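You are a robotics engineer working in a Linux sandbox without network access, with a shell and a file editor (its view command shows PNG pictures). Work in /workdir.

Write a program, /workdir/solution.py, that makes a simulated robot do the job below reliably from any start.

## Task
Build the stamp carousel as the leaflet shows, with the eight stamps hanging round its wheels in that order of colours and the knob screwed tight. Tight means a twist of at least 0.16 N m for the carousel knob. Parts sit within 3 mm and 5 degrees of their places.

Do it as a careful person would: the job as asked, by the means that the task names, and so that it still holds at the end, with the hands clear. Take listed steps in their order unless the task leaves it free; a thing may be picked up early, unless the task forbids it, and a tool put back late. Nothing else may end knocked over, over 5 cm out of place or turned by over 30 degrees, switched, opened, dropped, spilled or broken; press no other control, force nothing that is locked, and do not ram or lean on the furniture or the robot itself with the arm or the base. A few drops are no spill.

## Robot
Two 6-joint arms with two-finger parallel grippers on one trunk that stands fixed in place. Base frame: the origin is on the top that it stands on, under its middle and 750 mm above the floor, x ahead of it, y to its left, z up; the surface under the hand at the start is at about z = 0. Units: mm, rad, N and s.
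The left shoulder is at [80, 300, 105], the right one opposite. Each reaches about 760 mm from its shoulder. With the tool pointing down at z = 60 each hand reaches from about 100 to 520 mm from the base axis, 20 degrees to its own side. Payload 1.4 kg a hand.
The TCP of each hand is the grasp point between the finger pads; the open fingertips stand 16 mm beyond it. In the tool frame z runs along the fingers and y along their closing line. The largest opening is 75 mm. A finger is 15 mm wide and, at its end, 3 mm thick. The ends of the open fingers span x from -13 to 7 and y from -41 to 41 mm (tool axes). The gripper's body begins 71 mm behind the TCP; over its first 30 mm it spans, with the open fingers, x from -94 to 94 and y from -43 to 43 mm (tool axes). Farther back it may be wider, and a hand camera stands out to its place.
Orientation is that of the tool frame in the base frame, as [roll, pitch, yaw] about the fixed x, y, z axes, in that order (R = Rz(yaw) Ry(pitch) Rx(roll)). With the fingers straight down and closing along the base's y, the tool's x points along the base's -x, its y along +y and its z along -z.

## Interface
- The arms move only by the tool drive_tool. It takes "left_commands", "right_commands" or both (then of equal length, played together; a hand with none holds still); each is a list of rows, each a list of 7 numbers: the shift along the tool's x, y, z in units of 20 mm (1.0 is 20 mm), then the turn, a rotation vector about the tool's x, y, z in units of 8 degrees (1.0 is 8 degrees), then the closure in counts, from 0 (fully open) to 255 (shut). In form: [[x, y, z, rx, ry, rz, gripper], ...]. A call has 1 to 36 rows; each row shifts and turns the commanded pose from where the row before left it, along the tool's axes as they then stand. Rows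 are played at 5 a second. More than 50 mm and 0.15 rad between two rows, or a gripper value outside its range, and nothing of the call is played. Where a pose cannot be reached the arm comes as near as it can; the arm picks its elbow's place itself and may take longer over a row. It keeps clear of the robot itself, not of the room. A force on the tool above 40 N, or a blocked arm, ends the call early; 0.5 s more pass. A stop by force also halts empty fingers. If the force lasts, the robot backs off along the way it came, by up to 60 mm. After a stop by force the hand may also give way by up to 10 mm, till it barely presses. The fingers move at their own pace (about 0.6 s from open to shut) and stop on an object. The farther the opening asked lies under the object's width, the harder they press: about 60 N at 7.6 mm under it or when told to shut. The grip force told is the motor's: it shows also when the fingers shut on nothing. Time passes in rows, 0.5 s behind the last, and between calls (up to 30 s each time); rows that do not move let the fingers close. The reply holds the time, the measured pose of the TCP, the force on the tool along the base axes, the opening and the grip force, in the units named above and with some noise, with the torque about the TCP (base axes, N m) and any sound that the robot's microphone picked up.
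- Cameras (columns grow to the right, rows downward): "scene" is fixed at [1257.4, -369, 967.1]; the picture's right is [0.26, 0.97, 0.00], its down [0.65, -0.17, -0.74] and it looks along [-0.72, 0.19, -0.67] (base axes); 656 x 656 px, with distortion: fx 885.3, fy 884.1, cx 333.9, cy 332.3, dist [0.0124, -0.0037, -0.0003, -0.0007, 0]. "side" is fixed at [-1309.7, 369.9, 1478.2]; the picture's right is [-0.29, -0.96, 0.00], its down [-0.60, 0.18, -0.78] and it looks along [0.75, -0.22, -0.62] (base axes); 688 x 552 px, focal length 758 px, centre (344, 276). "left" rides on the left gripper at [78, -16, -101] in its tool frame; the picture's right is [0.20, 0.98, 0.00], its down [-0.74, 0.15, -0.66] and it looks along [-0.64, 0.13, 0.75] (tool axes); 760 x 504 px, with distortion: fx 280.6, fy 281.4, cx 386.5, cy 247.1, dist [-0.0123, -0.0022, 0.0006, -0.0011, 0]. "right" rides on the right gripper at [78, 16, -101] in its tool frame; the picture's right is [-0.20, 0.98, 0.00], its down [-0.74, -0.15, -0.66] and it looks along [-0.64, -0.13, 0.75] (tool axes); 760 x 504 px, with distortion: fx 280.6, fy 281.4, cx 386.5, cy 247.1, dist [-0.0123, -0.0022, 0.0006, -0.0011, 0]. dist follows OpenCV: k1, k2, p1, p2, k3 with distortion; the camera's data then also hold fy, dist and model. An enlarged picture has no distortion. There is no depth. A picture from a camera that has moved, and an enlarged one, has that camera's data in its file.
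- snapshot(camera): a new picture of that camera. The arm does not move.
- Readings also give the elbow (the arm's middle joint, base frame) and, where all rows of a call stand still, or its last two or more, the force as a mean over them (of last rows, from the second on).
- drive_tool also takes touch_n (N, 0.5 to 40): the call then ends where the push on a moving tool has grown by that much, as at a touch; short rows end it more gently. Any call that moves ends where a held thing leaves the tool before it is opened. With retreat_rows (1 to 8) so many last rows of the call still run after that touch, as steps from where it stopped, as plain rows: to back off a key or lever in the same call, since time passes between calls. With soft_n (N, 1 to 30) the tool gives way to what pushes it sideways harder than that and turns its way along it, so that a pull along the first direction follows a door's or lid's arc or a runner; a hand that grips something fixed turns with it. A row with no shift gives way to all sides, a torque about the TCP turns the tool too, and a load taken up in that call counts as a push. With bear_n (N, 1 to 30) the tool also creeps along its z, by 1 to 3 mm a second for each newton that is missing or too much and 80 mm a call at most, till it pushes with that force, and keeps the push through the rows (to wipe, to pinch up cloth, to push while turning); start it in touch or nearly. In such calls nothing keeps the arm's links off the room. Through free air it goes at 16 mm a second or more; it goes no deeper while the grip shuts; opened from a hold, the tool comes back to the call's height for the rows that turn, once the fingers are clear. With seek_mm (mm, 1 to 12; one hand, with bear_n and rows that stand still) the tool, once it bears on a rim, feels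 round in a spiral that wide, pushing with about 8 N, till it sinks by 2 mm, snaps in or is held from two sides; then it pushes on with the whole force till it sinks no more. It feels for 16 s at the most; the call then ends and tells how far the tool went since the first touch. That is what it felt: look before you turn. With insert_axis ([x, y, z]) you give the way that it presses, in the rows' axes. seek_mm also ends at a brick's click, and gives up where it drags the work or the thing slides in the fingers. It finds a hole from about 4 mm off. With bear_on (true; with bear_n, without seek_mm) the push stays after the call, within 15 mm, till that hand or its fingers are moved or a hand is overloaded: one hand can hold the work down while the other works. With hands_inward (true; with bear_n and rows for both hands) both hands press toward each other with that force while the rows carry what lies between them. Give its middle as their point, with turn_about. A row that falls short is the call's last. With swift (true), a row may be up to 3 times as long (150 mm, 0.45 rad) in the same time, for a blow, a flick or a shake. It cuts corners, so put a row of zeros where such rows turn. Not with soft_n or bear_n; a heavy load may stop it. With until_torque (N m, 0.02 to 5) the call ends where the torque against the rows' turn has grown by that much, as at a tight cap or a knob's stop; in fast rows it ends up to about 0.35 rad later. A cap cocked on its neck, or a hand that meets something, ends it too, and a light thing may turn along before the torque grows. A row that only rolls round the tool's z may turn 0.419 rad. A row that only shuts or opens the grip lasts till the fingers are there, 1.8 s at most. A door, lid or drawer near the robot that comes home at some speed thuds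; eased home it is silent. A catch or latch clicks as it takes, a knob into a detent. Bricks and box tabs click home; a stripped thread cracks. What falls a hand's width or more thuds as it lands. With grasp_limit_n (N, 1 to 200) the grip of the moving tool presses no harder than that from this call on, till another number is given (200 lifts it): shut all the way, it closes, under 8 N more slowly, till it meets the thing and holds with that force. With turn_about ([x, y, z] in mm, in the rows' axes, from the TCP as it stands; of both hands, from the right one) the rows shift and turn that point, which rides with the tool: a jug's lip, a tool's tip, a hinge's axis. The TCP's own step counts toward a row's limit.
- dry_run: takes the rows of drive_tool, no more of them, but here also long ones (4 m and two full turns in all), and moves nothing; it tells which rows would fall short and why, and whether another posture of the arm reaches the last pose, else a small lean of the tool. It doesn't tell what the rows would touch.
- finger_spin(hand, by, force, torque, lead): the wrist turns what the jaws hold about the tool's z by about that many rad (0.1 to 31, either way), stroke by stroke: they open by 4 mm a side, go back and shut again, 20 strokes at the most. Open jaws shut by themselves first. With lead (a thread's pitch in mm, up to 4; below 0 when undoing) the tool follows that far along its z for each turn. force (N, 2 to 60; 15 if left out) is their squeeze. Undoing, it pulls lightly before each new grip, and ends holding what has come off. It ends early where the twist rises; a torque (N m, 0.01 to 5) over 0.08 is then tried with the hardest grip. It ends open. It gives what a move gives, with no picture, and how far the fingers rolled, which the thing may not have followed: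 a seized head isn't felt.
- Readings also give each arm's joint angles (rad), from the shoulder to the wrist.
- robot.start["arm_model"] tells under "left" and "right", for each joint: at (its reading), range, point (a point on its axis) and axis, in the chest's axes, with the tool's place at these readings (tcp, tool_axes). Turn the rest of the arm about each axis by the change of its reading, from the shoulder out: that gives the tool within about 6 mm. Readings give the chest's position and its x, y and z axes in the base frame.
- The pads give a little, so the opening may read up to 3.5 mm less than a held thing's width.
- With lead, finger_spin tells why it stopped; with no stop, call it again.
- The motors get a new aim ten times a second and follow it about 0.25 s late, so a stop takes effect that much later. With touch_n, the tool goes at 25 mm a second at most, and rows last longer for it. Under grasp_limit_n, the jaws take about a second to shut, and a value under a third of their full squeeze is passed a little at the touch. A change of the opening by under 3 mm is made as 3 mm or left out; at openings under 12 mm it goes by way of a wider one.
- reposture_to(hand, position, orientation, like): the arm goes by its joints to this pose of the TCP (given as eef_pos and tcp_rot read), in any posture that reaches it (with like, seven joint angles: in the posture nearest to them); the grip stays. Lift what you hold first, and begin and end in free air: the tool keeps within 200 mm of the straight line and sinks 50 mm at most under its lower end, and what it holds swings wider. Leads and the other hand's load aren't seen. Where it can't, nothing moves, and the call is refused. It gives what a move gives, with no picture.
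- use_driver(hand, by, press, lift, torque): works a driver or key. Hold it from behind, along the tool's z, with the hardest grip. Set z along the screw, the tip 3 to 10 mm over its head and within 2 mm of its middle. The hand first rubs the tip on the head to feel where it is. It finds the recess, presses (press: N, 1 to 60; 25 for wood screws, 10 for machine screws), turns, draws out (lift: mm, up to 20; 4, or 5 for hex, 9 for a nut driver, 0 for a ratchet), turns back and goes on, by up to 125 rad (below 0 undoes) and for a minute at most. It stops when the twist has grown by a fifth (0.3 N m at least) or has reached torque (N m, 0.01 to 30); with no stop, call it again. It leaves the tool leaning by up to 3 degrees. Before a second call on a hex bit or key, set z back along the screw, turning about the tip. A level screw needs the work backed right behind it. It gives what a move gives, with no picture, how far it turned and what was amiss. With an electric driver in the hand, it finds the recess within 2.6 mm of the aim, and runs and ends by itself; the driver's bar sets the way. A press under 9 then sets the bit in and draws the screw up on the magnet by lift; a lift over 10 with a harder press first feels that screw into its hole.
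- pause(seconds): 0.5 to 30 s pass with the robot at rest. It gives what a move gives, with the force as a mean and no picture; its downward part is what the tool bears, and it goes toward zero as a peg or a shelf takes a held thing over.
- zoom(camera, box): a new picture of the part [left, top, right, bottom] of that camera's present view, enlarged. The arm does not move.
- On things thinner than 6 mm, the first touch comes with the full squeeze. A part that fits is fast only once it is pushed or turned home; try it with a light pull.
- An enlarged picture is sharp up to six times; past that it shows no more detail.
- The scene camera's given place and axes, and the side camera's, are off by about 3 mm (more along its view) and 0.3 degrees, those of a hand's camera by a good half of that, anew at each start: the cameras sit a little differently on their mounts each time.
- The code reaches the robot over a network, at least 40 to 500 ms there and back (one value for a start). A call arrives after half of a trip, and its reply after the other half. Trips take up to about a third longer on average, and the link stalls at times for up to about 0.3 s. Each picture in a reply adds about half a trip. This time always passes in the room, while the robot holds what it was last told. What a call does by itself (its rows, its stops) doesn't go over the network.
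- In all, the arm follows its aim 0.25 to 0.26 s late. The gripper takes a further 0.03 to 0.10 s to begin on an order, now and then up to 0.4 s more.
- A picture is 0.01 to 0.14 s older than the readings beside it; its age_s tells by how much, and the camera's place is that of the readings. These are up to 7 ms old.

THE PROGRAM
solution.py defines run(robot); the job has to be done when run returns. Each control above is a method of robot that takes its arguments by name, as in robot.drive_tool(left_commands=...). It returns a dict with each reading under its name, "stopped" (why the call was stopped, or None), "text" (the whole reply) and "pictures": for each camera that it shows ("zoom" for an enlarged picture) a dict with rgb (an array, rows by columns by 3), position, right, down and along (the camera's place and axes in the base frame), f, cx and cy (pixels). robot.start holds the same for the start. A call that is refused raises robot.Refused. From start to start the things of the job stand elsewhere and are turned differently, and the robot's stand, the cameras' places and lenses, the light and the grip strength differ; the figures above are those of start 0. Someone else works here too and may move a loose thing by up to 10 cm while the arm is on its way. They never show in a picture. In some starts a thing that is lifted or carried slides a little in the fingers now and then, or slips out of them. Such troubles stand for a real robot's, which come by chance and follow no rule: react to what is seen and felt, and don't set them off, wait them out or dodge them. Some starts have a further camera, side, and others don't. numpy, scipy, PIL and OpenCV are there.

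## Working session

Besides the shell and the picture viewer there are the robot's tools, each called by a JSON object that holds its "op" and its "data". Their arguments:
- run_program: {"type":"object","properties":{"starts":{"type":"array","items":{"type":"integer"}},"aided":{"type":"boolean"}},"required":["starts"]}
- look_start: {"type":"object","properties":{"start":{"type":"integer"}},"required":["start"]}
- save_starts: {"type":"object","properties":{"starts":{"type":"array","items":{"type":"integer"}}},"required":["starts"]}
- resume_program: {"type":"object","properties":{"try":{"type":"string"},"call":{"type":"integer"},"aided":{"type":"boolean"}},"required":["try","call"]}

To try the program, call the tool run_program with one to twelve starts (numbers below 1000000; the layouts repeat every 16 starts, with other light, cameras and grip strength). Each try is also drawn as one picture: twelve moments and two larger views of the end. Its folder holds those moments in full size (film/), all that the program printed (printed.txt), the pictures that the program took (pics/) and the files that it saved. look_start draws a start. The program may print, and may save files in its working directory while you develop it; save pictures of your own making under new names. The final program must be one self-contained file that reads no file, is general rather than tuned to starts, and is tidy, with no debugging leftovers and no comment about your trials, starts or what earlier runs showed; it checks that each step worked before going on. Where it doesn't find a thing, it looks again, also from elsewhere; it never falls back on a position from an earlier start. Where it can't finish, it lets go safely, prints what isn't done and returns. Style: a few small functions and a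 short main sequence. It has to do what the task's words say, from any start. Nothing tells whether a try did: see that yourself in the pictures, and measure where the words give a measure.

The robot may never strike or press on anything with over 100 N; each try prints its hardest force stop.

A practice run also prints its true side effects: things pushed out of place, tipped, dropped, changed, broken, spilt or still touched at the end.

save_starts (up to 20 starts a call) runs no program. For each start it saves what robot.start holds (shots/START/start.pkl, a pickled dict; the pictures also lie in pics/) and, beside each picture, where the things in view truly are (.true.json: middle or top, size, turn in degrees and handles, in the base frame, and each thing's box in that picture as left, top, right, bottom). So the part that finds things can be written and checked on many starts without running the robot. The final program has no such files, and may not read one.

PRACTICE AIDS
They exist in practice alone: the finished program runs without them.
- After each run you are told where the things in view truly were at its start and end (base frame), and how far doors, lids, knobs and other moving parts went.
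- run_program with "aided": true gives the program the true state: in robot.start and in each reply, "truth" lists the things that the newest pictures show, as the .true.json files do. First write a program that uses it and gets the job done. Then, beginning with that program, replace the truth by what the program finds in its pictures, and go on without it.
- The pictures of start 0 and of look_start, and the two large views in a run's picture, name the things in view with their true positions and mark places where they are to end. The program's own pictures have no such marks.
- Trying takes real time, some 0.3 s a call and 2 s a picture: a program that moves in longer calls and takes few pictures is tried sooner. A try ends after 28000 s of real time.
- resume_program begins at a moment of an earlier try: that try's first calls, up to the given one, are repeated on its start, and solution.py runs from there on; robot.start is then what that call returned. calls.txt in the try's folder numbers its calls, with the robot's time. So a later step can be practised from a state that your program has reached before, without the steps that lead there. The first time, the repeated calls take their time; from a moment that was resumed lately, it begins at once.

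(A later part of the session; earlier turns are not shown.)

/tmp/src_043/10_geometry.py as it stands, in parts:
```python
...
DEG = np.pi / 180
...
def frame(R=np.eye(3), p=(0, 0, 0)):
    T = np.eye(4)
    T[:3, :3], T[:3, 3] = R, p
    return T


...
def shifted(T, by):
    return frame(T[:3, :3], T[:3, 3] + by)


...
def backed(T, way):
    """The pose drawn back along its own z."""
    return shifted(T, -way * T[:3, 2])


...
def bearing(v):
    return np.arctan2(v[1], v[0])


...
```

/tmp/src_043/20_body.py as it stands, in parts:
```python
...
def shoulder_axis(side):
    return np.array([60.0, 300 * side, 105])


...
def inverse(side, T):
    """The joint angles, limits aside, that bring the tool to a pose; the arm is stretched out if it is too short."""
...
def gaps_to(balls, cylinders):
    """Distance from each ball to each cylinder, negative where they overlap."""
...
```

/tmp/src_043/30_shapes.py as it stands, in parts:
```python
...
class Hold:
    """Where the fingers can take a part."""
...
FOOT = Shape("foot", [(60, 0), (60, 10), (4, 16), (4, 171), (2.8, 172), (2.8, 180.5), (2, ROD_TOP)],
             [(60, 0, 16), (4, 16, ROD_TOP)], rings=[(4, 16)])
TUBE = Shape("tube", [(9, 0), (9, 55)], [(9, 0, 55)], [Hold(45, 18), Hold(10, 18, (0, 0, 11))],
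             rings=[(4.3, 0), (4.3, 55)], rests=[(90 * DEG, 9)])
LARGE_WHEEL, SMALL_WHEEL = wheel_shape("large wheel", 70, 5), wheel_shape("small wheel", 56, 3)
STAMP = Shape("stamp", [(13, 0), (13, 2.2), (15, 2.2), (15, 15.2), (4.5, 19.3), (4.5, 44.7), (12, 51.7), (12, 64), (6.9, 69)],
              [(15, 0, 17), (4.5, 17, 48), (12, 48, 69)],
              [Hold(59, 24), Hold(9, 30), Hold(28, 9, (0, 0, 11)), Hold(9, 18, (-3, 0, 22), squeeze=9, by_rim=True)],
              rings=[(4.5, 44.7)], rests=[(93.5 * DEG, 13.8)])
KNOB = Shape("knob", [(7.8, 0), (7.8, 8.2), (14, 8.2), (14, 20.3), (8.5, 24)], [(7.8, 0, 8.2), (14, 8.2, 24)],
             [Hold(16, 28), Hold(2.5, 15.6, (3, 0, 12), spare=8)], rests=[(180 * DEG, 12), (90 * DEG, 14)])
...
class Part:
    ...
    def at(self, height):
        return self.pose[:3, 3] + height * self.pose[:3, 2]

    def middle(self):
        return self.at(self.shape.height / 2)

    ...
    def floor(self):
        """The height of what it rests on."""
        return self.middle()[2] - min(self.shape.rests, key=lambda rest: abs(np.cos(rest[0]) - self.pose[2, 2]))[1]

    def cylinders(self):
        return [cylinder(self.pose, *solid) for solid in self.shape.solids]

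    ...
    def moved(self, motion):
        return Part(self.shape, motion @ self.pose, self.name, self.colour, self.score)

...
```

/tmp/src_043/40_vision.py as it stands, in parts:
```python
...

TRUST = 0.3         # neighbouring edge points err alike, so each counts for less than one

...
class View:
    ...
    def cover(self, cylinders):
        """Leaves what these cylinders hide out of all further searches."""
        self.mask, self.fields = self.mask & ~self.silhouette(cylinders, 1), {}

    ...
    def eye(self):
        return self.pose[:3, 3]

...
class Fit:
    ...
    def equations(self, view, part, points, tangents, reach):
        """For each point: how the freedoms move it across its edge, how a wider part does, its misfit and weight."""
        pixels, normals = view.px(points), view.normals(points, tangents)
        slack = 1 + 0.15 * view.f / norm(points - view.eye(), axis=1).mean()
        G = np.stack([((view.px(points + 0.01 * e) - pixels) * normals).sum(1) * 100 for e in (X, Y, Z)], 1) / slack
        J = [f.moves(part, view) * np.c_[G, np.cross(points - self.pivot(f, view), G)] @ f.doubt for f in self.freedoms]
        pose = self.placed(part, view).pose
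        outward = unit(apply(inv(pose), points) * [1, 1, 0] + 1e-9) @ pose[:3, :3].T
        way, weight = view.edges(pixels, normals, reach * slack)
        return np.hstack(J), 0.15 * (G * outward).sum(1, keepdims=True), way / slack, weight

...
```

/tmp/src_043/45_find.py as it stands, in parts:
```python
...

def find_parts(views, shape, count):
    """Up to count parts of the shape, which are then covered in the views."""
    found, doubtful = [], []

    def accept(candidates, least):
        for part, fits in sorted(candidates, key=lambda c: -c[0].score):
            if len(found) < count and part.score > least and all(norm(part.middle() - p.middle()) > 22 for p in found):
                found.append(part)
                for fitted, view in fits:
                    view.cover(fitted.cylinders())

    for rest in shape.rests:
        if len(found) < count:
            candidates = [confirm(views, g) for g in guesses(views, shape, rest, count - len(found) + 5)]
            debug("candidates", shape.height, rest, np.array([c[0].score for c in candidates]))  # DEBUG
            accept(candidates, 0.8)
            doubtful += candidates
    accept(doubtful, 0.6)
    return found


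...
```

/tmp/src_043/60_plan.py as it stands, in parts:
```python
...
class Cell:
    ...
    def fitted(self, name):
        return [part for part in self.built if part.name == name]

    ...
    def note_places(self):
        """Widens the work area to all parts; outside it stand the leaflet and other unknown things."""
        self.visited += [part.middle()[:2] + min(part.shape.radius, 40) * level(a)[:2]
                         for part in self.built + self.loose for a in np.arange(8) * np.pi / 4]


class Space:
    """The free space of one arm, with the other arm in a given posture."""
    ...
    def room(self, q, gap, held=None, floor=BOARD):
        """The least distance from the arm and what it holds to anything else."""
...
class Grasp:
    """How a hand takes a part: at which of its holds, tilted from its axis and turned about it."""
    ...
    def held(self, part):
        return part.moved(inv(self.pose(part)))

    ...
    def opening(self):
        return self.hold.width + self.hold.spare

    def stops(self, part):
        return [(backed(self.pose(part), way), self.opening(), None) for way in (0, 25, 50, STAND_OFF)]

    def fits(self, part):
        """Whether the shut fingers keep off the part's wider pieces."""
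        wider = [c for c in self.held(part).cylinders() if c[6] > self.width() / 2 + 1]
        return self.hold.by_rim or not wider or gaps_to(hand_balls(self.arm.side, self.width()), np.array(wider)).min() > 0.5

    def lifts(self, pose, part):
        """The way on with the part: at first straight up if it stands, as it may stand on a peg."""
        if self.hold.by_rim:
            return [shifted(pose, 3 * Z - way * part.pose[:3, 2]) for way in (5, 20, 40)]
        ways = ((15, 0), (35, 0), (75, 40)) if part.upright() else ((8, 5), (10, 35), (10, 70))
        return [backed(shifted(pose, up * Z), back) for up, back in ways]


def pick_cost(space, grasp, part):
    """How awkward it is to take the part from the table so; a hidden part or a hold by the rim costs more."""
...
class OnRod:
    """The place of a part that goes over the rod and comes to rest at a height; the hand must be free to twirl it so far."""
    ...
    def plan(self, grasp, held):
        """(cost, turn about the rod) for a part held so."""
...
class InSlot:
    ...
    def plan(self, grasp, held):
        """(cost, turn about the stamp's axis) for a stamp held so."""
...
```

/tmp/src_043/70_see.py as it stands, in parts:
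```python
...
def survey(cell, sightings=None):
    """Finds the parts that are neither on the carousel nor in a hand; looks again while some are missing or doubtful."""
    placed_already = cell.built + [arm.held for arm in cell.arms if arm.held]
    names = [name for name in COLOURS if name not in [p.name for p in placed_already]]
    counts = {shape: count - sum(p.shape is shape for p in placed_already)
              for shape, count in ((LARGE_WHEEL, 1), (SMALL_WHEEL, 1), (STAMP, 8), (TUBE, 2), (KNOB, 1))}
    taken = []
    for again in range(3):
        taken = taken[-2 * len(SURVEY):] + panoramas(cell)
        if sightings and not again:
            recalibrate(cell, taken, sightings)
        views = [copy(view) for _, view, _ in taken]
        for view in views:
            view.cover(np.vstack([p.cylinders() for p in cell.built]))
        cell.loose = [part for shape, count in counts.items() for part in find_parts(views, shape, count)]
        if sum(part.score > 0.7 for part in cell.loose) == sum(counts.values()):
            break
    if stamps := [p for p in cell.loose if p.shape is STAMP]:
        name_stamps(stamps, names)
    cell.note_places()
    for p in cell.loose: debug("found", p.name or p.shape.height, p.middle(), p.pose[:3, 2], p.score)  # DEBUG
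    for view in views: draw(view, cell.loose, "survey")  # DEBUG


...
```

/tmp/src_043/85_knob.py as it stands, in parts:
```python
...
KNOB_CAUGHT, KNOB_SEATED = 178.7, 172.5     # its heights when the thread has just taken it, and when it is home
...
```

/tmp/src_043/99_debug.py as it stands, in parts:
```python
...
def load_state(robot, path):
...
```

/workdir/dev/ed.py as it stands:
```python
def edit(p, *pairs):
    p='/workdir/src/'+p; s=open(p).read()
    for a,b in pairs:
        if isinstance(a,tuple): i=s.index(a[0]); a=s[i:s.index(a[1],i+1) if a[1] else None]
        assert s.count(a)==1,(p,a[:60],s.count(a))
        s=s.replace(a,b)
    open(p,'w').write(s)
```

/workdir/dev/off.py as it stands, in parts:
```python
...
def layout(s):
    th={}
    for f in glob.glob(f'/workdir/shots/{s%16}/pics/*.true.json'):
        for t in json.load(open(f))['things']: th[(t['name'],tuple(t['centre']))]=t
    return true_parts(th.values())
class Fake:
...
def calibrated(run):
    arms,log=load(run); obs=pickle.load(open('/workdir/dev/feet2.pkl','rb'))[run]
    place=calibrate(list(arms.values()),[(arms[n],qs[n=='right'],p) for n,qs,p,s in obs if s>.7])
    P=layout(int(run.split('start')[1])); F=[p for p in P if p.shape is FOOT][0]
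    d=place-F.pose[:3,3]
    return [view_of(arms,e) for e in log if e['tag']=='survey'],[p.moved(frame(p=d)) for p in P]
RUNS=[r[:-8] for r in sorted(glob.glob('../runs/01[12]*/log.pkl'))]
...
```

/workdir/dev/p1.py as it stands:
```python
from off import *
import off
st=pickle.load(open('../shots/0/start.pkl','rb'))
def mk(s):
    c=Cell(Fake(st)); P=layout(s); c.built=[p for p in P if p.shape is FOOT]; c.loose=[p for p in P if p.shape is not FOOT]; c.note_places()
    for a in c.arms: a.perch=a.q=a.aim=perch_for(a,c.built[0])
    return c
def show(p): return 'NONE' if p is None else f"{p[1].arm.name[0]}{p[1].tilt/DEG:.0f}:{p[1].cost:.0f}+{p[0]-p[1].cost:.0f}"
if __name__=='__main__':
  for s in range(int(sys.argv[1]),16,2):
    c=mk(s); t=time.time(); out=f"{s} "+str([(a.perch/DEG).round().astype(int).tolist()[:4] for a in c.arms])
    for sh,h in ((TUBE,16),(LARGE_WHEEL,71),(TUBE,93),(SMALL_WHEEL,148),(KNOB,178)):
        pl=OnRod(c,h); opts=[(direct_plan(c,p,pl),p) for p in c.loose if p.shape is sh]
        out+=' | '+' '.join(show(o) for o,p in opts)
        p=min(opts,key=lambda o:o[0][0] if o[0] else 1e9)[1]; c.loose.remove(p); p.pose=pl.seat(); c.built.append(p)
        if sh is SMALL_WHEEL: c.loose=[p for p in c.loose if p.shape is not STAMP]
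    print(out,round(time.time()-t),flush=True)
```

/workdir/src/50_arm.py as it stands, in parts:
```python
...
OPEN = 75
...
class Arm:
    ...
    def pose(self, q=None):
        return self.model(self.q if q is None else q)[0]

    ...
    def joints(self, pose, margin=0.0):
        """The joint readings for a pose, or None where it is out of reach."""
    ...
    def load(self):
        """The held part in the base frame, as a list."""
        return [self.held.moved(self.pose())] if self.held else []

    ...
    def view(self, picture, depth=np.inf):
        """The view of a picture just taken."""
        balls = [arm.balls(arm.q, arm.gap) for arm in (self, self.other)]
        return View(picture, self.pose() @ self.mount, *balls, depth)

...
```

```bash
cd /workdir/dev; cat > q12.py <<'EOF'
from p1 import *
c=load_state(Fake(st),'/workdir/runs/043_start40/state_trouble3.pkl')
p=c.loose[0]; print(p.middle(),p.floor(),c.built[0].at(0),[ (a.offsets/DEG,a.shift) for a in c.arms])
pl=OnRod(c,KNOB_CAUGHT,18*DEG)
arm=c.arms[1]
sp=Space(c,arm,[p],(arm.other.away,OPEN))
for tilt in np.arange(25,71,5)*DEG:
    g=Grasp(arm,KNOB.holds[0],tilt)
    print(round(tilt/DEG),g.fits(p),pl.plan(g,g.held(p)))
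    for turn in np.arange(0,360,10)*DEG:
        g=Grasp(arm,KNOB.holds[0],tilt,turn); pose=g.pose(p)
        if pose[0,2]/norm(pose[:2,2])<0.93: continue
        out=[]
        for P,gap,_ in g.stops(p)[::3]+[(x,28,None) for x in g.lifts(pose,p)[1:]]:
            q=arm.joints(P,0.02)
            if q is None: out.append('J'+str((inverse(arm.side,P)/DEG).round().astype(int).tolist()))
            else: r=sp.room(q,gap,None,p.floor()); out.append(f'{r:.0f}/{sp.why}/e{q[2]/DEG:.0f}')
        print('    ',round(turn/DEG),*out,round(pick_cost(sp,g,p),1))
EOF
python3 q12.py; sed -n 1,12p sv.py; wc -l sv.py b1[01].py
```

```text
[ 696.98 -258.82    8.5 ] -3.499492594712839 [363.97 -46.53  -3.4 ] [(array([-0.16, -0.13, -0.43,  1.81, -0.55,  2.16]), array([ 5.15, -2.51, -0.57])), (array([-0.  ,  0.48, -0.4 , -2.72, -0.57,  2.41]), array([-12.31,  -4.76,   2.09]))]
25 True (np.float64(32.07627534370473), np.float64(0.6981317007977318))
     0 J[4, 75, 14, 67, 2, 4] J[4, 67, 14, 75, 2, 4] J[4, 71, 14, 70, 2, 4] J[4, 64, 14, 77, 2, 4] inf
     10 J[3, 75, 14, 67, -3, -6] J[3, 67, 14, 75, -3, -6] J[3, 71, 14, 70, -3, -6] J[3, 64, 14, 78, -3, -6] inf
     20 J[3, 75, 14, 68, -7, -16] J[2, 67, 14, 76, -8, -17] J[3, 71, 14, 71, -7, -16] J[2, 64, 14, 78, -7, -16] inf
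     340 J[5, 75, 14, 69, 10, 23] J[6, 67, 14, 77, 11, 24] J[5, 71, 14, 72, 10, 23] J[6, 64, 14, 79, 11, 24] inf
     350 J[4, 75, 14, 67, 6, 13] J[5, 67, 14, 75, 6, 14] J[4, 71, 14, 71, 6, 13] J[5, 64, 14, 78, 6, 14] inf
30 True (np.float64(15.837606303495306), np.float64(0.6981317007977318))
     0 J[4, 75, 14, 62, 2, 3] J[4, 67, 14, 70, 2, 4] J[4, 71, 14, 65, 2, 3] J[4, 64, 14, 73, 2, 4] inf
     10 J[3, 75, 14, 62, -3, -6] J[3, 67, 14, 70, -4, -6] J[3, 71, 14, 65, -3, -6] J[3, 64, 14, 73, -3, -6] inf
     20 J[2, 75, 14, 63, -9, -15] J[1, 67, 14, 71, -9, -17] J[2, 71, 14, 66, -9, -15] J[2, 64, 14, 74, -9, -16] inf
     340 J[6, 75, 14, 64, 13, 23] J[7, 67, 14, 72, 13, 24] J[6, 71, 14, 67, 13, 23] J[6, 64, 14, 75, 13, 23] inf
     350 J[5, 75, 14, 62, 7, 13] J[6, 67, 14, 71, 8, 14] J[5, 71, 14, 66, 7, 13] J[5, 64, 14, 74, 8, 13] inf
35 True (np.float64(15.611126518344822), np.float64(0.6981317007977318))
     0 J[4, 75, 14, 56, 2, 3] J[4, 57, 33, 55, 3, 4] J[4, 72, 14, 60, 2, 3] J[4, 64, 14, 68, 2, 4] inf
     10 J[3, 75, 14, 56, -4, -6] J[2, 58, 32, 56, -4, -6] J[3, 72, 14, 60, -4, -6] J[3, 64, 14, 68, -4, -6] inf
     20 J[2, 75, 14, 58, -10, -15] J[0, 64, 20, 63, -11, -16] J[2, 72, 14, 61, -10, -15] J[1, 64, 14, 69, -11, -16] inf
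     340 J[6, 75, 14, 59, 15, 22] J[8, 67, 14, 68, 16, 24] J[6, 72, 14, 63, 15, 22] J[7, 64, 14, 71, 15, 23] inf
     350 J[5, 75, 14, 57, 9, 13] J[7, 61, 26, 60, 9, 14] J[5, 72, 14, 61, 9, 13] J[6, 64, 14, 69, 9, 13] inf
40 True (np.float64(15.549981694818044), np.float64(0.3490658503988659))
     0 J[4, 66, 33, 41, 3, 3] 57/0/e49 J[4, 72, 14, 55, 3, 3] J[4, 64, 14, 63, 3, 3] inf
     10 J[3, 67, 32, 42, -5, -6] 47/0/e49 J[3, 72, 14, 55, -5, -6] J[2, 64, 14, 63, -5, -6] inf
     20 J[1, 71, 24, 47, -12, -14] 32/0/e43 J[1, 72, 14, 56, -12, -14] J[1, 64, 14, 64, -12, -15] inf
     340 J[7, 76, 14, 54, 17, 21] 75/0/e33 J[7, 72, 14, 58, 17, 21] J[8, 64, 14, 66, 18, 22] inf
     350 J[6, 69, 27, 45, 10, 12] 66/0/e45 J[6, 72, 14, 56, 10, 12] J[6, 64, 14, 64, 10, 13] inf
45 True (np.float64(16.058791521635506), np.float64(0.3490658503988659))
     0 1/3/e42 56/0/e66 36/3/e32 76/0/e34 inf
     10 1/3/e41 44/0/e66 36/3/e31 70/0/e33 inf
     20 2/3/e36 28/0/e62 35/0/e24 58/0/e24 inf
     340 1/3/e27 58/3/e55 J[8, 64, 32, 43, 19, 20] J[9, 58, 28, 54, 20, 21] inf
     350 1/3/e38 58/3/e63 36/3/e26 82/0/e27 inf
50 True (np.float64(16.347567151876518), np.float64(0.8726646259971648))
     0 -11/3/e57 41/3/e79 24/3/e51 76/0/e55 inf
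     10 -11/3/e56 41/3/e79 24/3/e51 68/0/e55 inf
     20 -11/3/e53 23/0/e75 24/3/e47 54/0/e50 inf
     340 -11/3/e47 40/3/e69 24/3/e39 86/0/e41 inf
     350 -11/3/e54 40/3/e76 24/3/e48 81/0/e51 inf
55 True (np.float64(16.453290957630898), np.float64(0.8726646259971648))
     0 -24/3/e67 22/3/e89 11/3/e63 74/3/e68 inf
     10 -24/3/e67 22/3/e89 11/3/e63 65/0/e68 inf
     20 -24/3/e64 18/0/e85 11/3/e60 49/0/e64 inf
     340 -24/3/e59 22/3/e79 11/3/e54 74/3/e58 inf
     350 -24/3/e65 22/3/e86 11/3/e60 74/3/e65 inf
60 True (np.float64(16.504695596138227), np.float64(0.8726646259971648))
     0 -36/3/e75 4/3/e98 -1/3/e72 59/3/e79 inf
     10 -36/3/e75 4/3/e97 -1/3/e72 59/3/e78 inf
     20 -36/3/e72 4/3/e94 -1/3/e69 45/0/e75 inf
     340 -36/3/e68 4/3/e88 -1/3/e64 59/3/e69 inf
     350 -36/3/e73 4/3/e95 -1/3/e70 59/3/e76 inf
65 True (np.float64(16.516014865246177), np.float64(0.8726646259971648))
     0 -49/3/e82 -15/3/e105 -14/3/e80 43/3/e87 inf
     10 -49/3/e82 -15/3/e104 -14/3/e79 43/3/e87 inf
     20 -49/3/e79 -15/3/e101 -14/3/e77 40/0/e84 inf
     340 -49/3/e75 -15/3/e95 -14/3/e72 43/3/e78 inf
     350 -49/3/e80 -15/3/e102 -14/3/e77 43/3/e84 inf
70 True (np.float64(16.500181686544405), np.float64(0.8726646259971648))
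     0 -61/3/e87 -33/3/e111 -26/3/e86 28/3/e94 inf
     10 -61/3/e87 -33/3/e110 -26/3/e85 28/3/e94 inf
     20 -61/3/e84 -33/3/e107 -26/3/e83 28/3/e91 inf
     340 -61/3/e80 -34/3/e101 -26/3/e79 28/3/e86 inf
     350 -61/3/e85 -34/3/e108 -26/3/e83 28/3/e92 inf
# choose survey postures (left arm; right is mirrored)
import sys,glob
for f in sorted(glob.glob('/workdir/src/[12]*.py')): exec(open(f).read())
np.set_printoptions(precision=2,suppress=True,linewidth=160)
rng=np.random.default_rng(int(sys.argv[1]))
G=np.array([(x,y,30) for x in range(-20,790,30) for y in range(-540,550,30)],float)
G=G[(np.hypot(G[:,0]-60,abs(G[:,1])-300)<690)&(gaps_to(np.c_[G,0*G[:,0]],STANDS).min(1)>10)]
Wt=np.where((G[:,0]<520)|(abs(G[:,1])>120),1,.4)*np.where(abs(G[:,1])<440,1,.6)
def cam(side,T): return T@frame(np.array([[.2*side,.98,0],[-.74,.15*side,-.66],[-.64,.13*side,.75]]).T,[78,-16*side,-101])
def px(C,P):
    Q=(P-C[:3,3])@C[:3,:3]; return 275*Q[:,:2]/np.maximum(Q[:,2:],1)+[384,248],Q[:,2]
F=np.array([(x,y,0) for x in (270,330,390) for y in (-120,-40,40,120,190)],float)
  49 sv.py
   6 b10.py
  15 b11.py
  70 total
```

```bash
cd /workdir/dev; cat > q13.py <<'EOF'
from p1 import *
import inspect
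c=mk(2); p=[p for p in c.loose if p.shape is KNOB][0]; c.loose=[p]
cal=[]
for f in sorted(glob.glob('../runs/0[34]*/state_01.pkl')):
    d=pickle.load(open(f,'rb'))[0][1]; cal.append((f.split('/')[2],d['offsets'],d['shift']))
arm=c.arms[1]; arm.other.q=arm.other.away
def far(hold,tilts,lifts,dz):
    Grasp.lifts=lambda self,pose,part:[backed(shifted(pose,up*Z),back) for up,back in lifts]
    best=-99
    for d in range(-30,40,2):
        k=p.moved(frame(p=(d,0,dz))); c.loose=[k]; c.visited=c.visited[:3]; c.note_places()
        sp=Space(c,arm,[k],(arm.other.away,OPEN))
        if not any(np.isfinite(pick_cost(sp,Grasp(arm,hold,t*DEG,turn),k)) for t in tilts for turn in (bearing(k.at(0)-shoulder_axis(-1))-bearing(k.pose[:,0]),)): break
        best=d
    return best
L0=((15,0),(35,0),(75,40)); L1=((12,0),(26,0),(60,60))
for n,o,s in cal:
    arm.offsets,arm.shift=o,s
    print(n,(o/DEG).round(1),s.round(),far(KNOB.holds[0],range(35,56,5),L0,0),far(KNOB.holds[0],np.arange(35,56,2.5),L0,0),far(KNOB.holds[0],np.arange(35,56,2.5),L1,0),far(KNOB.holds[0],np.arange(35,56,1),L1,0),far(Hold(18,28,(0,0,11)),np.arange(35,56,1),L1,0))
EOF
python3 q13.py
```

```text
035_start0 [-0.2  0.3 -0.4 -0.1 -2.  -1.6] [ 1. -6. -1.] 10 10 12 16 22
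035_start2 [-0.   0.4 -0.2  0.8  0.6 -2.5] [2. 2. 1.] 12 12 14 18 24
035_start6 [-0.1  0.2 -0.4  2.1  0.3  2.8] [ 7. -4. -0.] 16 16 20 24 28
035_start7 [ 0.   0.4 -0.2  0.5  0.9 -0.2] [0. 1. 1.] 10 10 12 18 22
036_start16 [-0.2  0.3 -0.4 -0.3 -1.9 -1.8] [ 0. -7. -0.] 10 10 12 16 22
036_start26 [-0.2  0.6 -0.   1.2  0.8 -2. ] [6. 1. 4.] 18 18 20 24 30
036_start27 [-0.1  0.5 -0.2  0.8 -0.5  1.7] [ 3. -4. -1.] 12 12 14 18 24
036_start30 [-0.1  0.2 -0.6 -3.   0.3 -1.4] [-15.  -2.   2.] -4 -4 -2 2 8
036_start44 [-0.1  0.7 -0.3  2.6 -0.9 -0.1] [10. -5. -0.] 18 18 22 26 32
040_start22 [-0.1  0.2 -0.6  2.3  0.3  2.6] [ 7. -2. -3.] 14 14 16 22 28
040_start26 [-0.2  0.6  0.   1.1  0.7 -1.8] [ 6. -0.  3.] 16 16 20 24 28
040_start27 [-0.1  0.6 -0.2  0.9 -0.4  1.7] [ 4. -3. -0.] 12 12 16 20 24
040_start3 [-0.1  0.1 -0.4 -3.1 -0.1  3.8] [-15.  -6.   0.] -6 -6 -2 2 8
040_start44 [-0.1  0.7 -0.4  2.7 -0.8 -0. ] [ 9. -2. -0.] 18 18 22 26 30
043_start33 [ 0.1  0.2 -0.4  0.   1.1 -3.1] [-5.  1.  2.] 6 6 8 12 16
043_start37 [-0.   0.1 -0.4 -1.2 -0.5 -3.2] [-6. -3.  1.] 4 4 6 10 16
043_start40 [-0.   0.5 -0.4 -2.7 -0.6  2.4] [-12.  -5.   2.] -2 -2 0 4 10
043_start42 [-0.1  0.6  0.1  0.9  0.7 -1.7] [3. 0. 1.] 12 12 14 18 24
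043_start45 [ 0.  -0.2 -0.6  1.1  1.3 -0.5] [-1.  2. -2.] 8 8 10 16 20
```

```bash
cd /workdir; grep -n -E "^stroke|stopped|TROUBLE|knob height" runs/043_start37/debug.txt | cut -c1-420 | head -50; cat dev/q7.py; for r in runs/04[03]_*; do echo $r $(grep -E "^stroke" $r/debug.txt | tr '\n' ' '); done; cd dev; python3 -c "
from off import *
print([ (s,[p.at(0)[:2].round().astype(int).tolist() for p in layout(s) if p.shape is FOOT][0]) for s in range(16)])"
```

```text
488:stroke left 40.0 13
497:knob height 0 178.39 25 0
540:knob height 3 177.37 25 0
583:knob height 6 176.26 25 0
596:stopped left [-0.14  1.13  0.    2.62 -0.91  1.96] ['time: 1610.5', "left hand out of reach, approached as far as the arm can: row 1 (row 1: the arm can't take that pose from this posture; short by 0.0 mm and 0.052 rad)", "left joints allow a turn about the tool's z of: [0.873, -3.142]"]
597:stopped left [  0.08   6.71 -14.46   7.73  -0.24  -0.21] ['time: 1619.4', "left joints allow a turn about the tool's z of: [0.698, -0.873]"]
598:TROUBLE the left arm was stopped: it fell short 952
676:stroke left 40.0 13
685:knob height 0 176.62 25 0
728:knob height 3 173.91 25 0
771:knob height 6 174.12 25 0
814:knob height 9 173.09 25 0
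846:knob height 12 172.28 25 1
852:knob height 13 173.35 25 2
from off import *
for s in (37,33,45):
    c=load_state(None,f'../runs/043_start{s}/state_14.pkl'); knob,=c.fitted('knob')
    st=widest_stroke(c,knob); a=st[0].arm; print(s,a.name,st[0].tilt/DEG,len(st),a.offsets/DEG,a.shift)
    for g in st[::2] if s==37 else st[::6]: print('   ',(a.joints(g.pose(knob))/DEG).round())
runs/040_start22 stroke right 25.0 13
runs/040_start26 stroke left 25.0 13
runs/040_start27 stroke left 30.0 15
runs/040_start3 stroke right 35.0 13
runs/040_start44 stroke right 30.0 13 stroke right 30.0 13
runs/043_start33 stroke right 30.0 13
runs/043_start37 stroke left 40.0 13 stroke left 40.0 13
runs/043_start40
runs/043_start42
runs/043_start45 stroke right 25.0 13
[(0, [353, -38]), (1, [324, -73]), (2, [371, -48]), (3, [339, -49]), (4, [271, 133]), (5, [376, -35]), (6, [351, -51]), (7, [313, -4]), (8, [365, -43]), (9, [324, 116]), (10, [378, 160]), (11, [358, 186]), (12, [335, 8]), (13, [307, -75]), (14, [352, -30]), (15, [336, -58])]
```

```bash
cd /workdir/dev; cat > q14.py <<'EOF'
from off import *
for run in ('043_start37','043_start33','040_start44','040_start22'):
    c=load_state(None,f'../runs/{run}/state_14.pkl'); knob,=c.fitted('knob'); print(run,knob.at(0))
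    for arm,tilt in product(c.arms,np.arange(25,51,5)*DEG):
        space = Space(c, arm, [knob, c.built[0]], (arm.other.perch, OPEN))
        facing = bearing(knob.at(0) - shoulder_axis(arm.side)) - bearing(knob.pose[:, 0])
        out=''
        for turn in np.arange(-90, 91, 10) * DEG:
            g=Grasp(arm, KNOB.holds[0], tilt, facing - turn); q=arm.joints(g.pose(knob),0.02)
            if q is None: out+='   .   '; continue
            cost=space.cost([(g.pose(knob), g.opening(), None)])
            out+=f' {q[2]/DEG:3.0f}{"/" if cost<25 else "x"}{q[3]/DEG:2.0f}'
        print(arm.name[0],round(tilt/DEG),out)
EOF
python3 q14.py
```

```text
043_start37 [375.49 -36.24 178.7 ]
l 25    .      .      .      .      .      .     36/83  41/79  43/76  44/76  43/76  41/79  36/83   .      .      .      .      .      .   
l 30    .      .      .      .     35x86  45/78  51/72  55/68  57/65  58/65  58/65  55/67  52/71  45/77  36/86   .      .      .      .   
l 35    .      .      .      .     47/78  56/69  62/63  66/58  68/56  69/55  68/56  66/58  62/62  57/68  48/77   .      .      .      .   
l 40    .      .      .     43/83  56/71  65/61  71/54  75/50  78/47  79/46  78/47  76/49  72/54  66/60  57/70  44/82   .      .      .   
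l 45    .      .      .     51/78  64/64  73/54  79/46  84/41  86/38  87/37  86/38  84/41  80/46  74/53  65/63  52/76   .      .      .   
l 50    .      .      .     57/72  71/57  80/46  87/38  91/33  94/29  95/28  94/29  92/32  87/37  81/45  72/56  59/71   .      .      .   
r 25    .      .      .      .      .     55/82  58/78  61/75  62/73  63/72  62/73  61/75  59/77  55/82  50x87   .      .      .      .   
r 30    .      .      .      .     58/81  63/75  67/70  70/66  72/64  72/64  72/64  70/66  68/70  64/74  58/81   .      .      .      .   
r 35    .      .      .     57/84  65/75  71/68  75/62  79/59  80/56  81/56  80/56  79/58  76/62  71/68  65/75  57/84   .      .      .   
r 40    .      .      .     62/80  71/70  78/61  83/55  86/51  88/48  89/47  88/48  86/51  83/55  78/61  71/69  63/80   .      .      .   
r 45    .      .      .     67/76  77/64  84/55  90/48  93/43  96/40  96/40  96/40  94/43  90/48  85/55  77/64  68/76   .      .      .   
r 50    .      .      .     72/72  82/59  90/48  96/40 100/35 103/33 103/32 103/32 100/35  96/40  91/48  83/58  72/72   .      .      .   
043_start33 [325.13 -73.74 178.7 ]
l 25    .      .      .      .      .      .      .     37/82  40/80  41/79  40/80  37/82  32x86   .      .      .      .      .      .   
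l 30    .      .      .      .      .     41/81  48/75  52/71  55/68  56/67  55/68  53/70  49/74  42/80   .      .      .      .      .   
l 35    .      .      .      .     44/81  53/72  60/65  64/61  66/58  67/57  66/58  64/61  60/65  54/71  45/80   .      .      .      .   
l 40    .      .      .     39x87  54/73  63/64  69/57  73/52  76/49  77/48  76/49  74/52  70/56  63/63  54/72  41/85   .      .      .   
l 45    .      .      .     48/80  62/66  71/56  78/48  82/43  85/40  85/39  85/40  82/43  78/48  72/55  63/65  49/79   .      .      .   
l 50    .      .      .     55/75  69/59  79/48  85/40  90/35  92/32  93/30  93/31  90/34  86/39  79/47  70/58  56/73   .      .      .   
r 25    .      .      .     72/84  75/79  78/75  80/71  82/69  83/67  83/67  83/67  82/69  80/71  78/74  75/79  72/83   .      .      .   
r 30    .      .      .     75/81  80/75  83/70  86/66  88/63  90/61  90/60  90/61  88/62  86/65  84/69  80/74  76/80   .      .      .   
r 35    .      .      .     79/79  84/71  89/65  92/60  95/56  96/54  97/53  96/54  95/56  92/59  89/64  85/70  79/78  73/86   .      .   
r 40    .      .     75x86  82/76  88/67  94/60  98/54 101/50 102/47 103/47 102/47 101/50  98/53  94/59  89/66  83/75  76/85   .      .   
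r 45    .      .     77/86  85/74  93/63  99/55 103/48 107/43 108/41 109/40 109/41 107/43 104/47  99/54  93/62  86/72  78/84   .      .   
r 50    .      .     79/85  89/71  97/59 104/49 109/42 112/37 114/34 115/33 115/34 113/36 109/41 104/48  98/58  90/70  80/84   .      .   
040_start44 [334.28   9.7  178.7 ]
l 25    .      .      .      .      .     55/85  59/82  61/79  62/77  63/77  62/78  60/80  57/83   .      .      .      .      .      .   
l 30    .      .      .      .     59/84  64/78  68/74  71/70  72/69  72/68  71/69  70/72  66/75  62/81   .      .      .      .      .   
l 35    .      .      .     59x87  66/78  72/71  76/66  79/62  81/61  81/60  80/61  78/64  74/68  69/74  63/82   .      .      .      .   
l 40    .      .      .     64/82  73/72  79/64  84/58  87/55  89/52  89/52  88/53  86/56  82/61  76/68  69/76   .      .      .      .   
l 45    .      .      .     70/78  79/66  86/57  91/51  94/47  96/45  96/44  95/45  93/49  89/54  83/61  75/71  64/84   .      .      .   
l 50    .      .      .     75/73  85/60  92/50  97/43 101/39 103/37 103/36 102/37 100/41  95/46  89/55  80/66  69/80   .      .      .   
r 25    .      .      .      .     54/81  58/77  62/73  64/70  65/69  65/68  65/69  63/71  61/73  58/78  53/83   .      .      .      .   
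r 30    .      .      .     55/83  61/76  66/70  70/65  73/62  74/60  75/60  74/61  72/63  69/66  65/71  60/77  53/85   .      .      .   
r 35    .      .      .     61/79  68/70  74/63  78/58  81/54  82/52  83/52  82/53  80/55  77/59  73/65  67/72  59/81   .      .      .   
r 40    .      .     55x86  66/74  74/65  80/57  85/51  88/47  90/44  91/44  90/45  88/48  84/52  79/58  72/67  64/77   .      .      .   
r 45    .      .     59/84  71/71  80/59  87/50  92/44  95/39  97/37  98/36  97/37  95/40  91/45  85/52  78/61  69/73   .      .      .   
r 50    .      .     63/82  75/67  85/53  93/43  98/36 102/31 104/29 105/28 104/29 101/32  97/38  91/45  83/56  73/70  59x86   .      .   
040_start22 [352.65 -48.23 178.7 ]
l 25    .      .      .      .      .      .      .      .     35/84  36/83  35/84   .      .      .      .      .      .      .      .   
l 30    .      .      .      .      .     38/84  46/78  50/74  53/71  53/70  52/71  50/74  45/79  37/86   .      .      .      .      .   
l 35    .      .      .      .     42/83  52/74  58/68  62/63  65/61  65/60  65/61  62/64  57/69  51/75  39/85   .      .      .      .   
l 40    .      .      .      .     53/75  62/66  68/59  72/54  75/52  75/51  74/52  72/55  67/60  61/67  51/77   .      .      .      .   
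l 45    .      .      .     47/82  61/68  70/58  77/50  81/45  84/43  84/42  83/43  81/46  76/51  69/59  59/70  44/85   .      .      .   
l 50    .      .      .     55/76  69/61  78/50  85/42  89/37  92/34  92/33  91/34  89/37  84/43  77/51  67/63  52/79   .      .      .   
r 25    .      .      .     60/85  64/79  68/75  70/71  72/69  73/67  74/67  73/68  72/69  70/72  67/76  64/80  59/86   .      .      .   
r 30    .      .      .     65/81  70/74  74/69  78/65  80/62  81/60  82/59  81/60  80/62  77/65  74/70  69/75  64/82   .      .      .   
r 35    .      .     62x87  70/77  76/70  81/63  84/58  87/55  89/53  89/52  88/53  87/55  84/59  80/64  75/71  68/79   .      .      .   
r 40    .      .     65/85  74/74  81/65  87/57  91/52  94/48  96/45  96/45  95/46  93/48  90/52  86/58  80/66  72/76  63x87   .      .   
r 45    .      .     68/83  78/71  86/60  92/51  97/45 100/40 102/38 103/37 102/38 100/41  96/46  91/53  85/62  76/73  66/86   .      .   
r 50    .      .     71/82  82/68  91/55  98/45 103/38 107/33 109/31 109/30 109/31 106/34 102/39  97/47  90/57  80/70  69/85   .      .   
```

```bash
cd /workdir && python3 - <<'EOF'
import sys; sys.path.insert(0,'dev')
from ed import edit
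edit('40_vision.py',('''        slack = 1 + 0.15 * view.f / norm(points - view.eye(), axis=1).mean()
''','''        pixel = norm(points - view.eye(), axis=1).mean() / view.f
        slack = 1 + 0.15 / pixel
'''),('''        return np.hstack(J), 0.15 * (G * outward).sum(1, keepdims=True), way / slack, weight''',
'''        return np.hstack(J), np.hypot(0.15, BLUR * pixel) * (G * outward).sum(1, keepdims=True), way / slack, weight'''),
('''TRUST = 0.3 ''','''BLUR = 0.5          # by about so many pixels blur makes a dark part look thinner
TRUST = 0.3 '''))
edit('45_find.py',(('def find_parts(views, shape, count):','                found.append(part)'),'''def find_parts(views, shape, count, known):
    """Up to count parts of the shape besides the known ones; they are then covered in the views."""
    found, doubtful = [], []

    def apart(part):
        inside = gaps_to(np.r_[part.middle(), 0][None], np.vstack([p.cylinders() for p in known])).min() < 3
        return not inside and all(norm(part.middle() - p.middle()) > 22 for p in found)

    def accept(candidates, least):
        for part, fits in sorted(candidates, key=lambda c: -c[0].score):
            if len(found) < count and part.score > least and apart(part):
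'''))
edit('70_see.py',('''        cell.loose = [part for shape, count in counts.items() for part in find_parts(views, shape, count)]
''','''        cell.loose = []
        for shape, count in counts.items():
            cell.loose += find_parts(views, shape, count, cell.built + cell.loose)
'''))
EOF
sed -n '/^def find_parts/,/^def name/p' src/45_find.py
cd dev; cat > q15.py <<'EOF'
from off import *
BLUR=float(sys.argv[1])
for run in RUNS:
    views,P=calibrated(run); built=[p for p in P if p.shape is FOOT]; loose=[]
    for v in views: v.cover(np.vstack([p.cylinders() for p in built]))
    out=''; log=[]
    debug=lambda *a: log.append(a)
    for shape,count in ((LARGE_WHEEL, 1), (SMALL_WHEEL, 1), (STAMP, 8), (TUBE, 2), (KNOB, 1)):
        log.clear(); f=find_parts(views,shape,count,built+loose); loose+=f
        T=[p for p in P if p.shape is shape]
        err=[min(norm(p.middle()-t.middle())+100*(abs(p.pose[:3,2]@t.pose[:3,2]) if shape is TUBE else p.pose[:3,2]@t.pose[:3,2]).__lt__(.8) for t in T) for p in f]
        sc=sorted(np.concatenate([l[3] for l in log]))[::-1]
        out+=f' | {len(f)} {min([p.score for p in f],default=0):.2f} ({sc[count]:.2f}) e{max(err,default=0):.0f}'
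    print(run[12:],out,flush=True)
EOF
(python3 q15.py 0 > /tmp/b0.txt &  python3 q15.py 0.5 > /tmp/b5.txt; wait); paste -d'\n' /tmp/b0.txt /tmp/b5.txt
```

```text
def find_parts(views, shape, count, known):
    """Up to count parts of the shape besides the known ones; they are then covered in the views."""
    found, doubtful = [], []

    def apart(part):
        inside = gaps_to(np.r_[part.middle(), 0][None], np.vstack([p.cylinders() for p in known])).min() < 3
        return not inside and all(norm(part.middle() - p.middle()) > 22 for p in found)

    def accept(candidates, least):
        for part, fits in sorted(candidates, key=lambda c: -c[0].score):
            if len(found) < count and part.score > least and apart(part):
                found.append(part)
                for fitted, view in fits:
                    view.cover(fitted.cylinders())

    for rest in shape.rests:
        if len(found) < count:
            candidates = [confirm(views, g) for g in guesses(views, shape, rest, count - len(found) + 5)]
            debug("candidates", shape.height, rest, np.array([c[0].score for c in candidates]))  # DEBUG
            accept(candidates, 0.8)
            doubtful += candidates
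    accept(doubtful, 0.6)
    return found


def name_stamps(stamps, names):Traceback (most recent call last):
  File "/workdir/dev/q15.py", line 12, in <module>
    sc=sorted(np.concatenate([l[3] for l in log]))[::-1]
              ~~~~~~~~~~~~~~^^^^^^^^^^^^^^^^^^^^^
ValueError: need at least one array to concatenate
Traceback (most recent call last):
  File "/workdir/dev/q15.py", line 12, in <module>
    sc=sorted(np.concatenate([l[3] for l in log]))[::-1]
              ~~~~~~~~~~~~~~^^^^^^^^^^^^^^^^^^^^^
ValueError: need at least one array to concatenate
```

```bash
cd /workdir/dev; sed -i 's/^BLUR=/import off\noff.BLUR=/; s/    debug=lambda/    off.debug=lambda/' q15.py; (python3 q15.py 0 > /tmp/b0.txt &  python3 q15.py 0.5 > /tmp/b5.txt; wait); paste -d'\n' /tmp/b0.txt /tmp/b5.txt
```

```text
start0  | 1 0.98 (0.30) e7 | 1 0.96 (0.34) e2 | 8 0.83 (0.40) e103 | 2 1.00 (0.30) e6 | 1 0.99 (0.52) e6
start0  | 1 0.97 (0.30) e7 | 1 0.96 (0.32) e2 | 8 0.82 (0.41) e103 | 2 1.00 (0.30) e6 | 1 0.99 (0.51) e6
start1178  | 1 0.96 (0.32) e5 | 1 0.96 (0.35) e7 | 8 0.76 (0.55) e10 | 2 0.93 (0.32) e9 | 1 0.99 (0.43) e7
start1178  | 1 0.97 (0.35) e5 | 1 0.96 (0.35) e7 | 8 0.79 (0.55) e10 | 2 0.93 (0.32) e9 | 1 0.99 (0.41) e7
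start1404  | 1 0.95 (0.24) e5 | 1 0.96 (0.23) e5 | 8 0.73 (0.51) e106 | 2 0.81 (0.29) e11 | 1 1.00 (0.47) e6
start1404  | 1 0.96 (0.24) e5 | 1 0.95 (0.23) e5 | 8 0.75 (0.52) e105 | 2 0.80 (0.30) e12 | 1 1.00 (0.47) e6
start161  | 1 0.92 (0.33) e5 | 1 0.94 (0.33) e5 | 8 0.82 (0.54) e6 | 2 1.00 (0.34) e6 | 1 1.00 (0.54) e6
start161  | 1 0.92 (0.31) e5 | 1 0.96 (0.36) e5 | 8 0.81 (0.53) e6 | 2 1.00 (0.41) e6 | 1 1.00 (0.54) e6
start1630  | 1 0.96 (0.30) e4 | 1 0.94 (0.33) e3 | 8 0.84 (0.54) e6 | 2 0.97 (0.42) e7 | 1 0.99 (0.56) e6
start1630  | 1 0.96 (0.32) e4 | 1 0.94 (0.34) e3 | 8 0.85 (0.58) e6 | 2 1.00 (0.41) e7 | 1 0.99 (0.49) e6
start1743  | 1 0.94 (0.36) e5 | 1 0.94 (0.35) e3 | 8 0.82 (0.47) e6 | 2 0.77 (0.71) e7 | 1 0.99 (0.51) e5
start1743  | 1 0.95 (0.35) e5 | 1 0.95 (0.35) e3 | 8 0.84 (0.49) e6 | 2 0.77 (0.71) e7 | 1 0.97 (0.51) e5
start274  | 1 0.98 (0.22) e2 | 1 0.90 (0.32) e3 | 8 0.82 (0.38) e6 | 2 0.65 (0.41) e4 | 1 0.72 (0.66) e8
start274  | 1 0.98 (0.23) e2 | 1 0.91 (0.34) e3 | 8 0.83 (0.43) e6 | 2 0.93 (0.42) e4 | 1 0.99 (0.58) e7
start726  | 1 0.96 (0.30) e5 | 1 0.94 (0.28) e4 | 8 0.87 (0.37) e6 | 2 0.93 (0.28) e6 | 1 0.97 (0.79) e7
start726  | 1 0.96 (0.31) e5 | 1 0.94 (0.28) e4 | 8 0.86 (0.40) e6 | 2 0.93 (0.31) e6 | 1 0.86 (0.29) e111
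start839  | 1 0.94 (0.29) e5 | 1 0.95 (0.23) e5 | 8 0.71 (0.42) e9 | 2 0.90 (0.33) e7 | 1 1.00 (0.43) e7
start839  | 1 0.93 (0.27) e5 | 1 0.96 (0.24) e5 | 8 0.75 (0.48) e9 | 2 0.92 (0.34) e7 | 1 1.00 (0.45) e7
start952  | 1 0.96 (0.27) e5 | 1 0.97 (0.32) e4 | 8 0.80 (0.57) e106 | 2 0.64 (0.49) e7 | 1 0.84 (0.52) e9
start952  | 1 0.94 (0.29) e5 | 1 0.97 (0.31) e4 | 8 0.81 (0.57) e106 | 2 0.65 (0.47) e7 | 1 0.97 (0.54) e11
```

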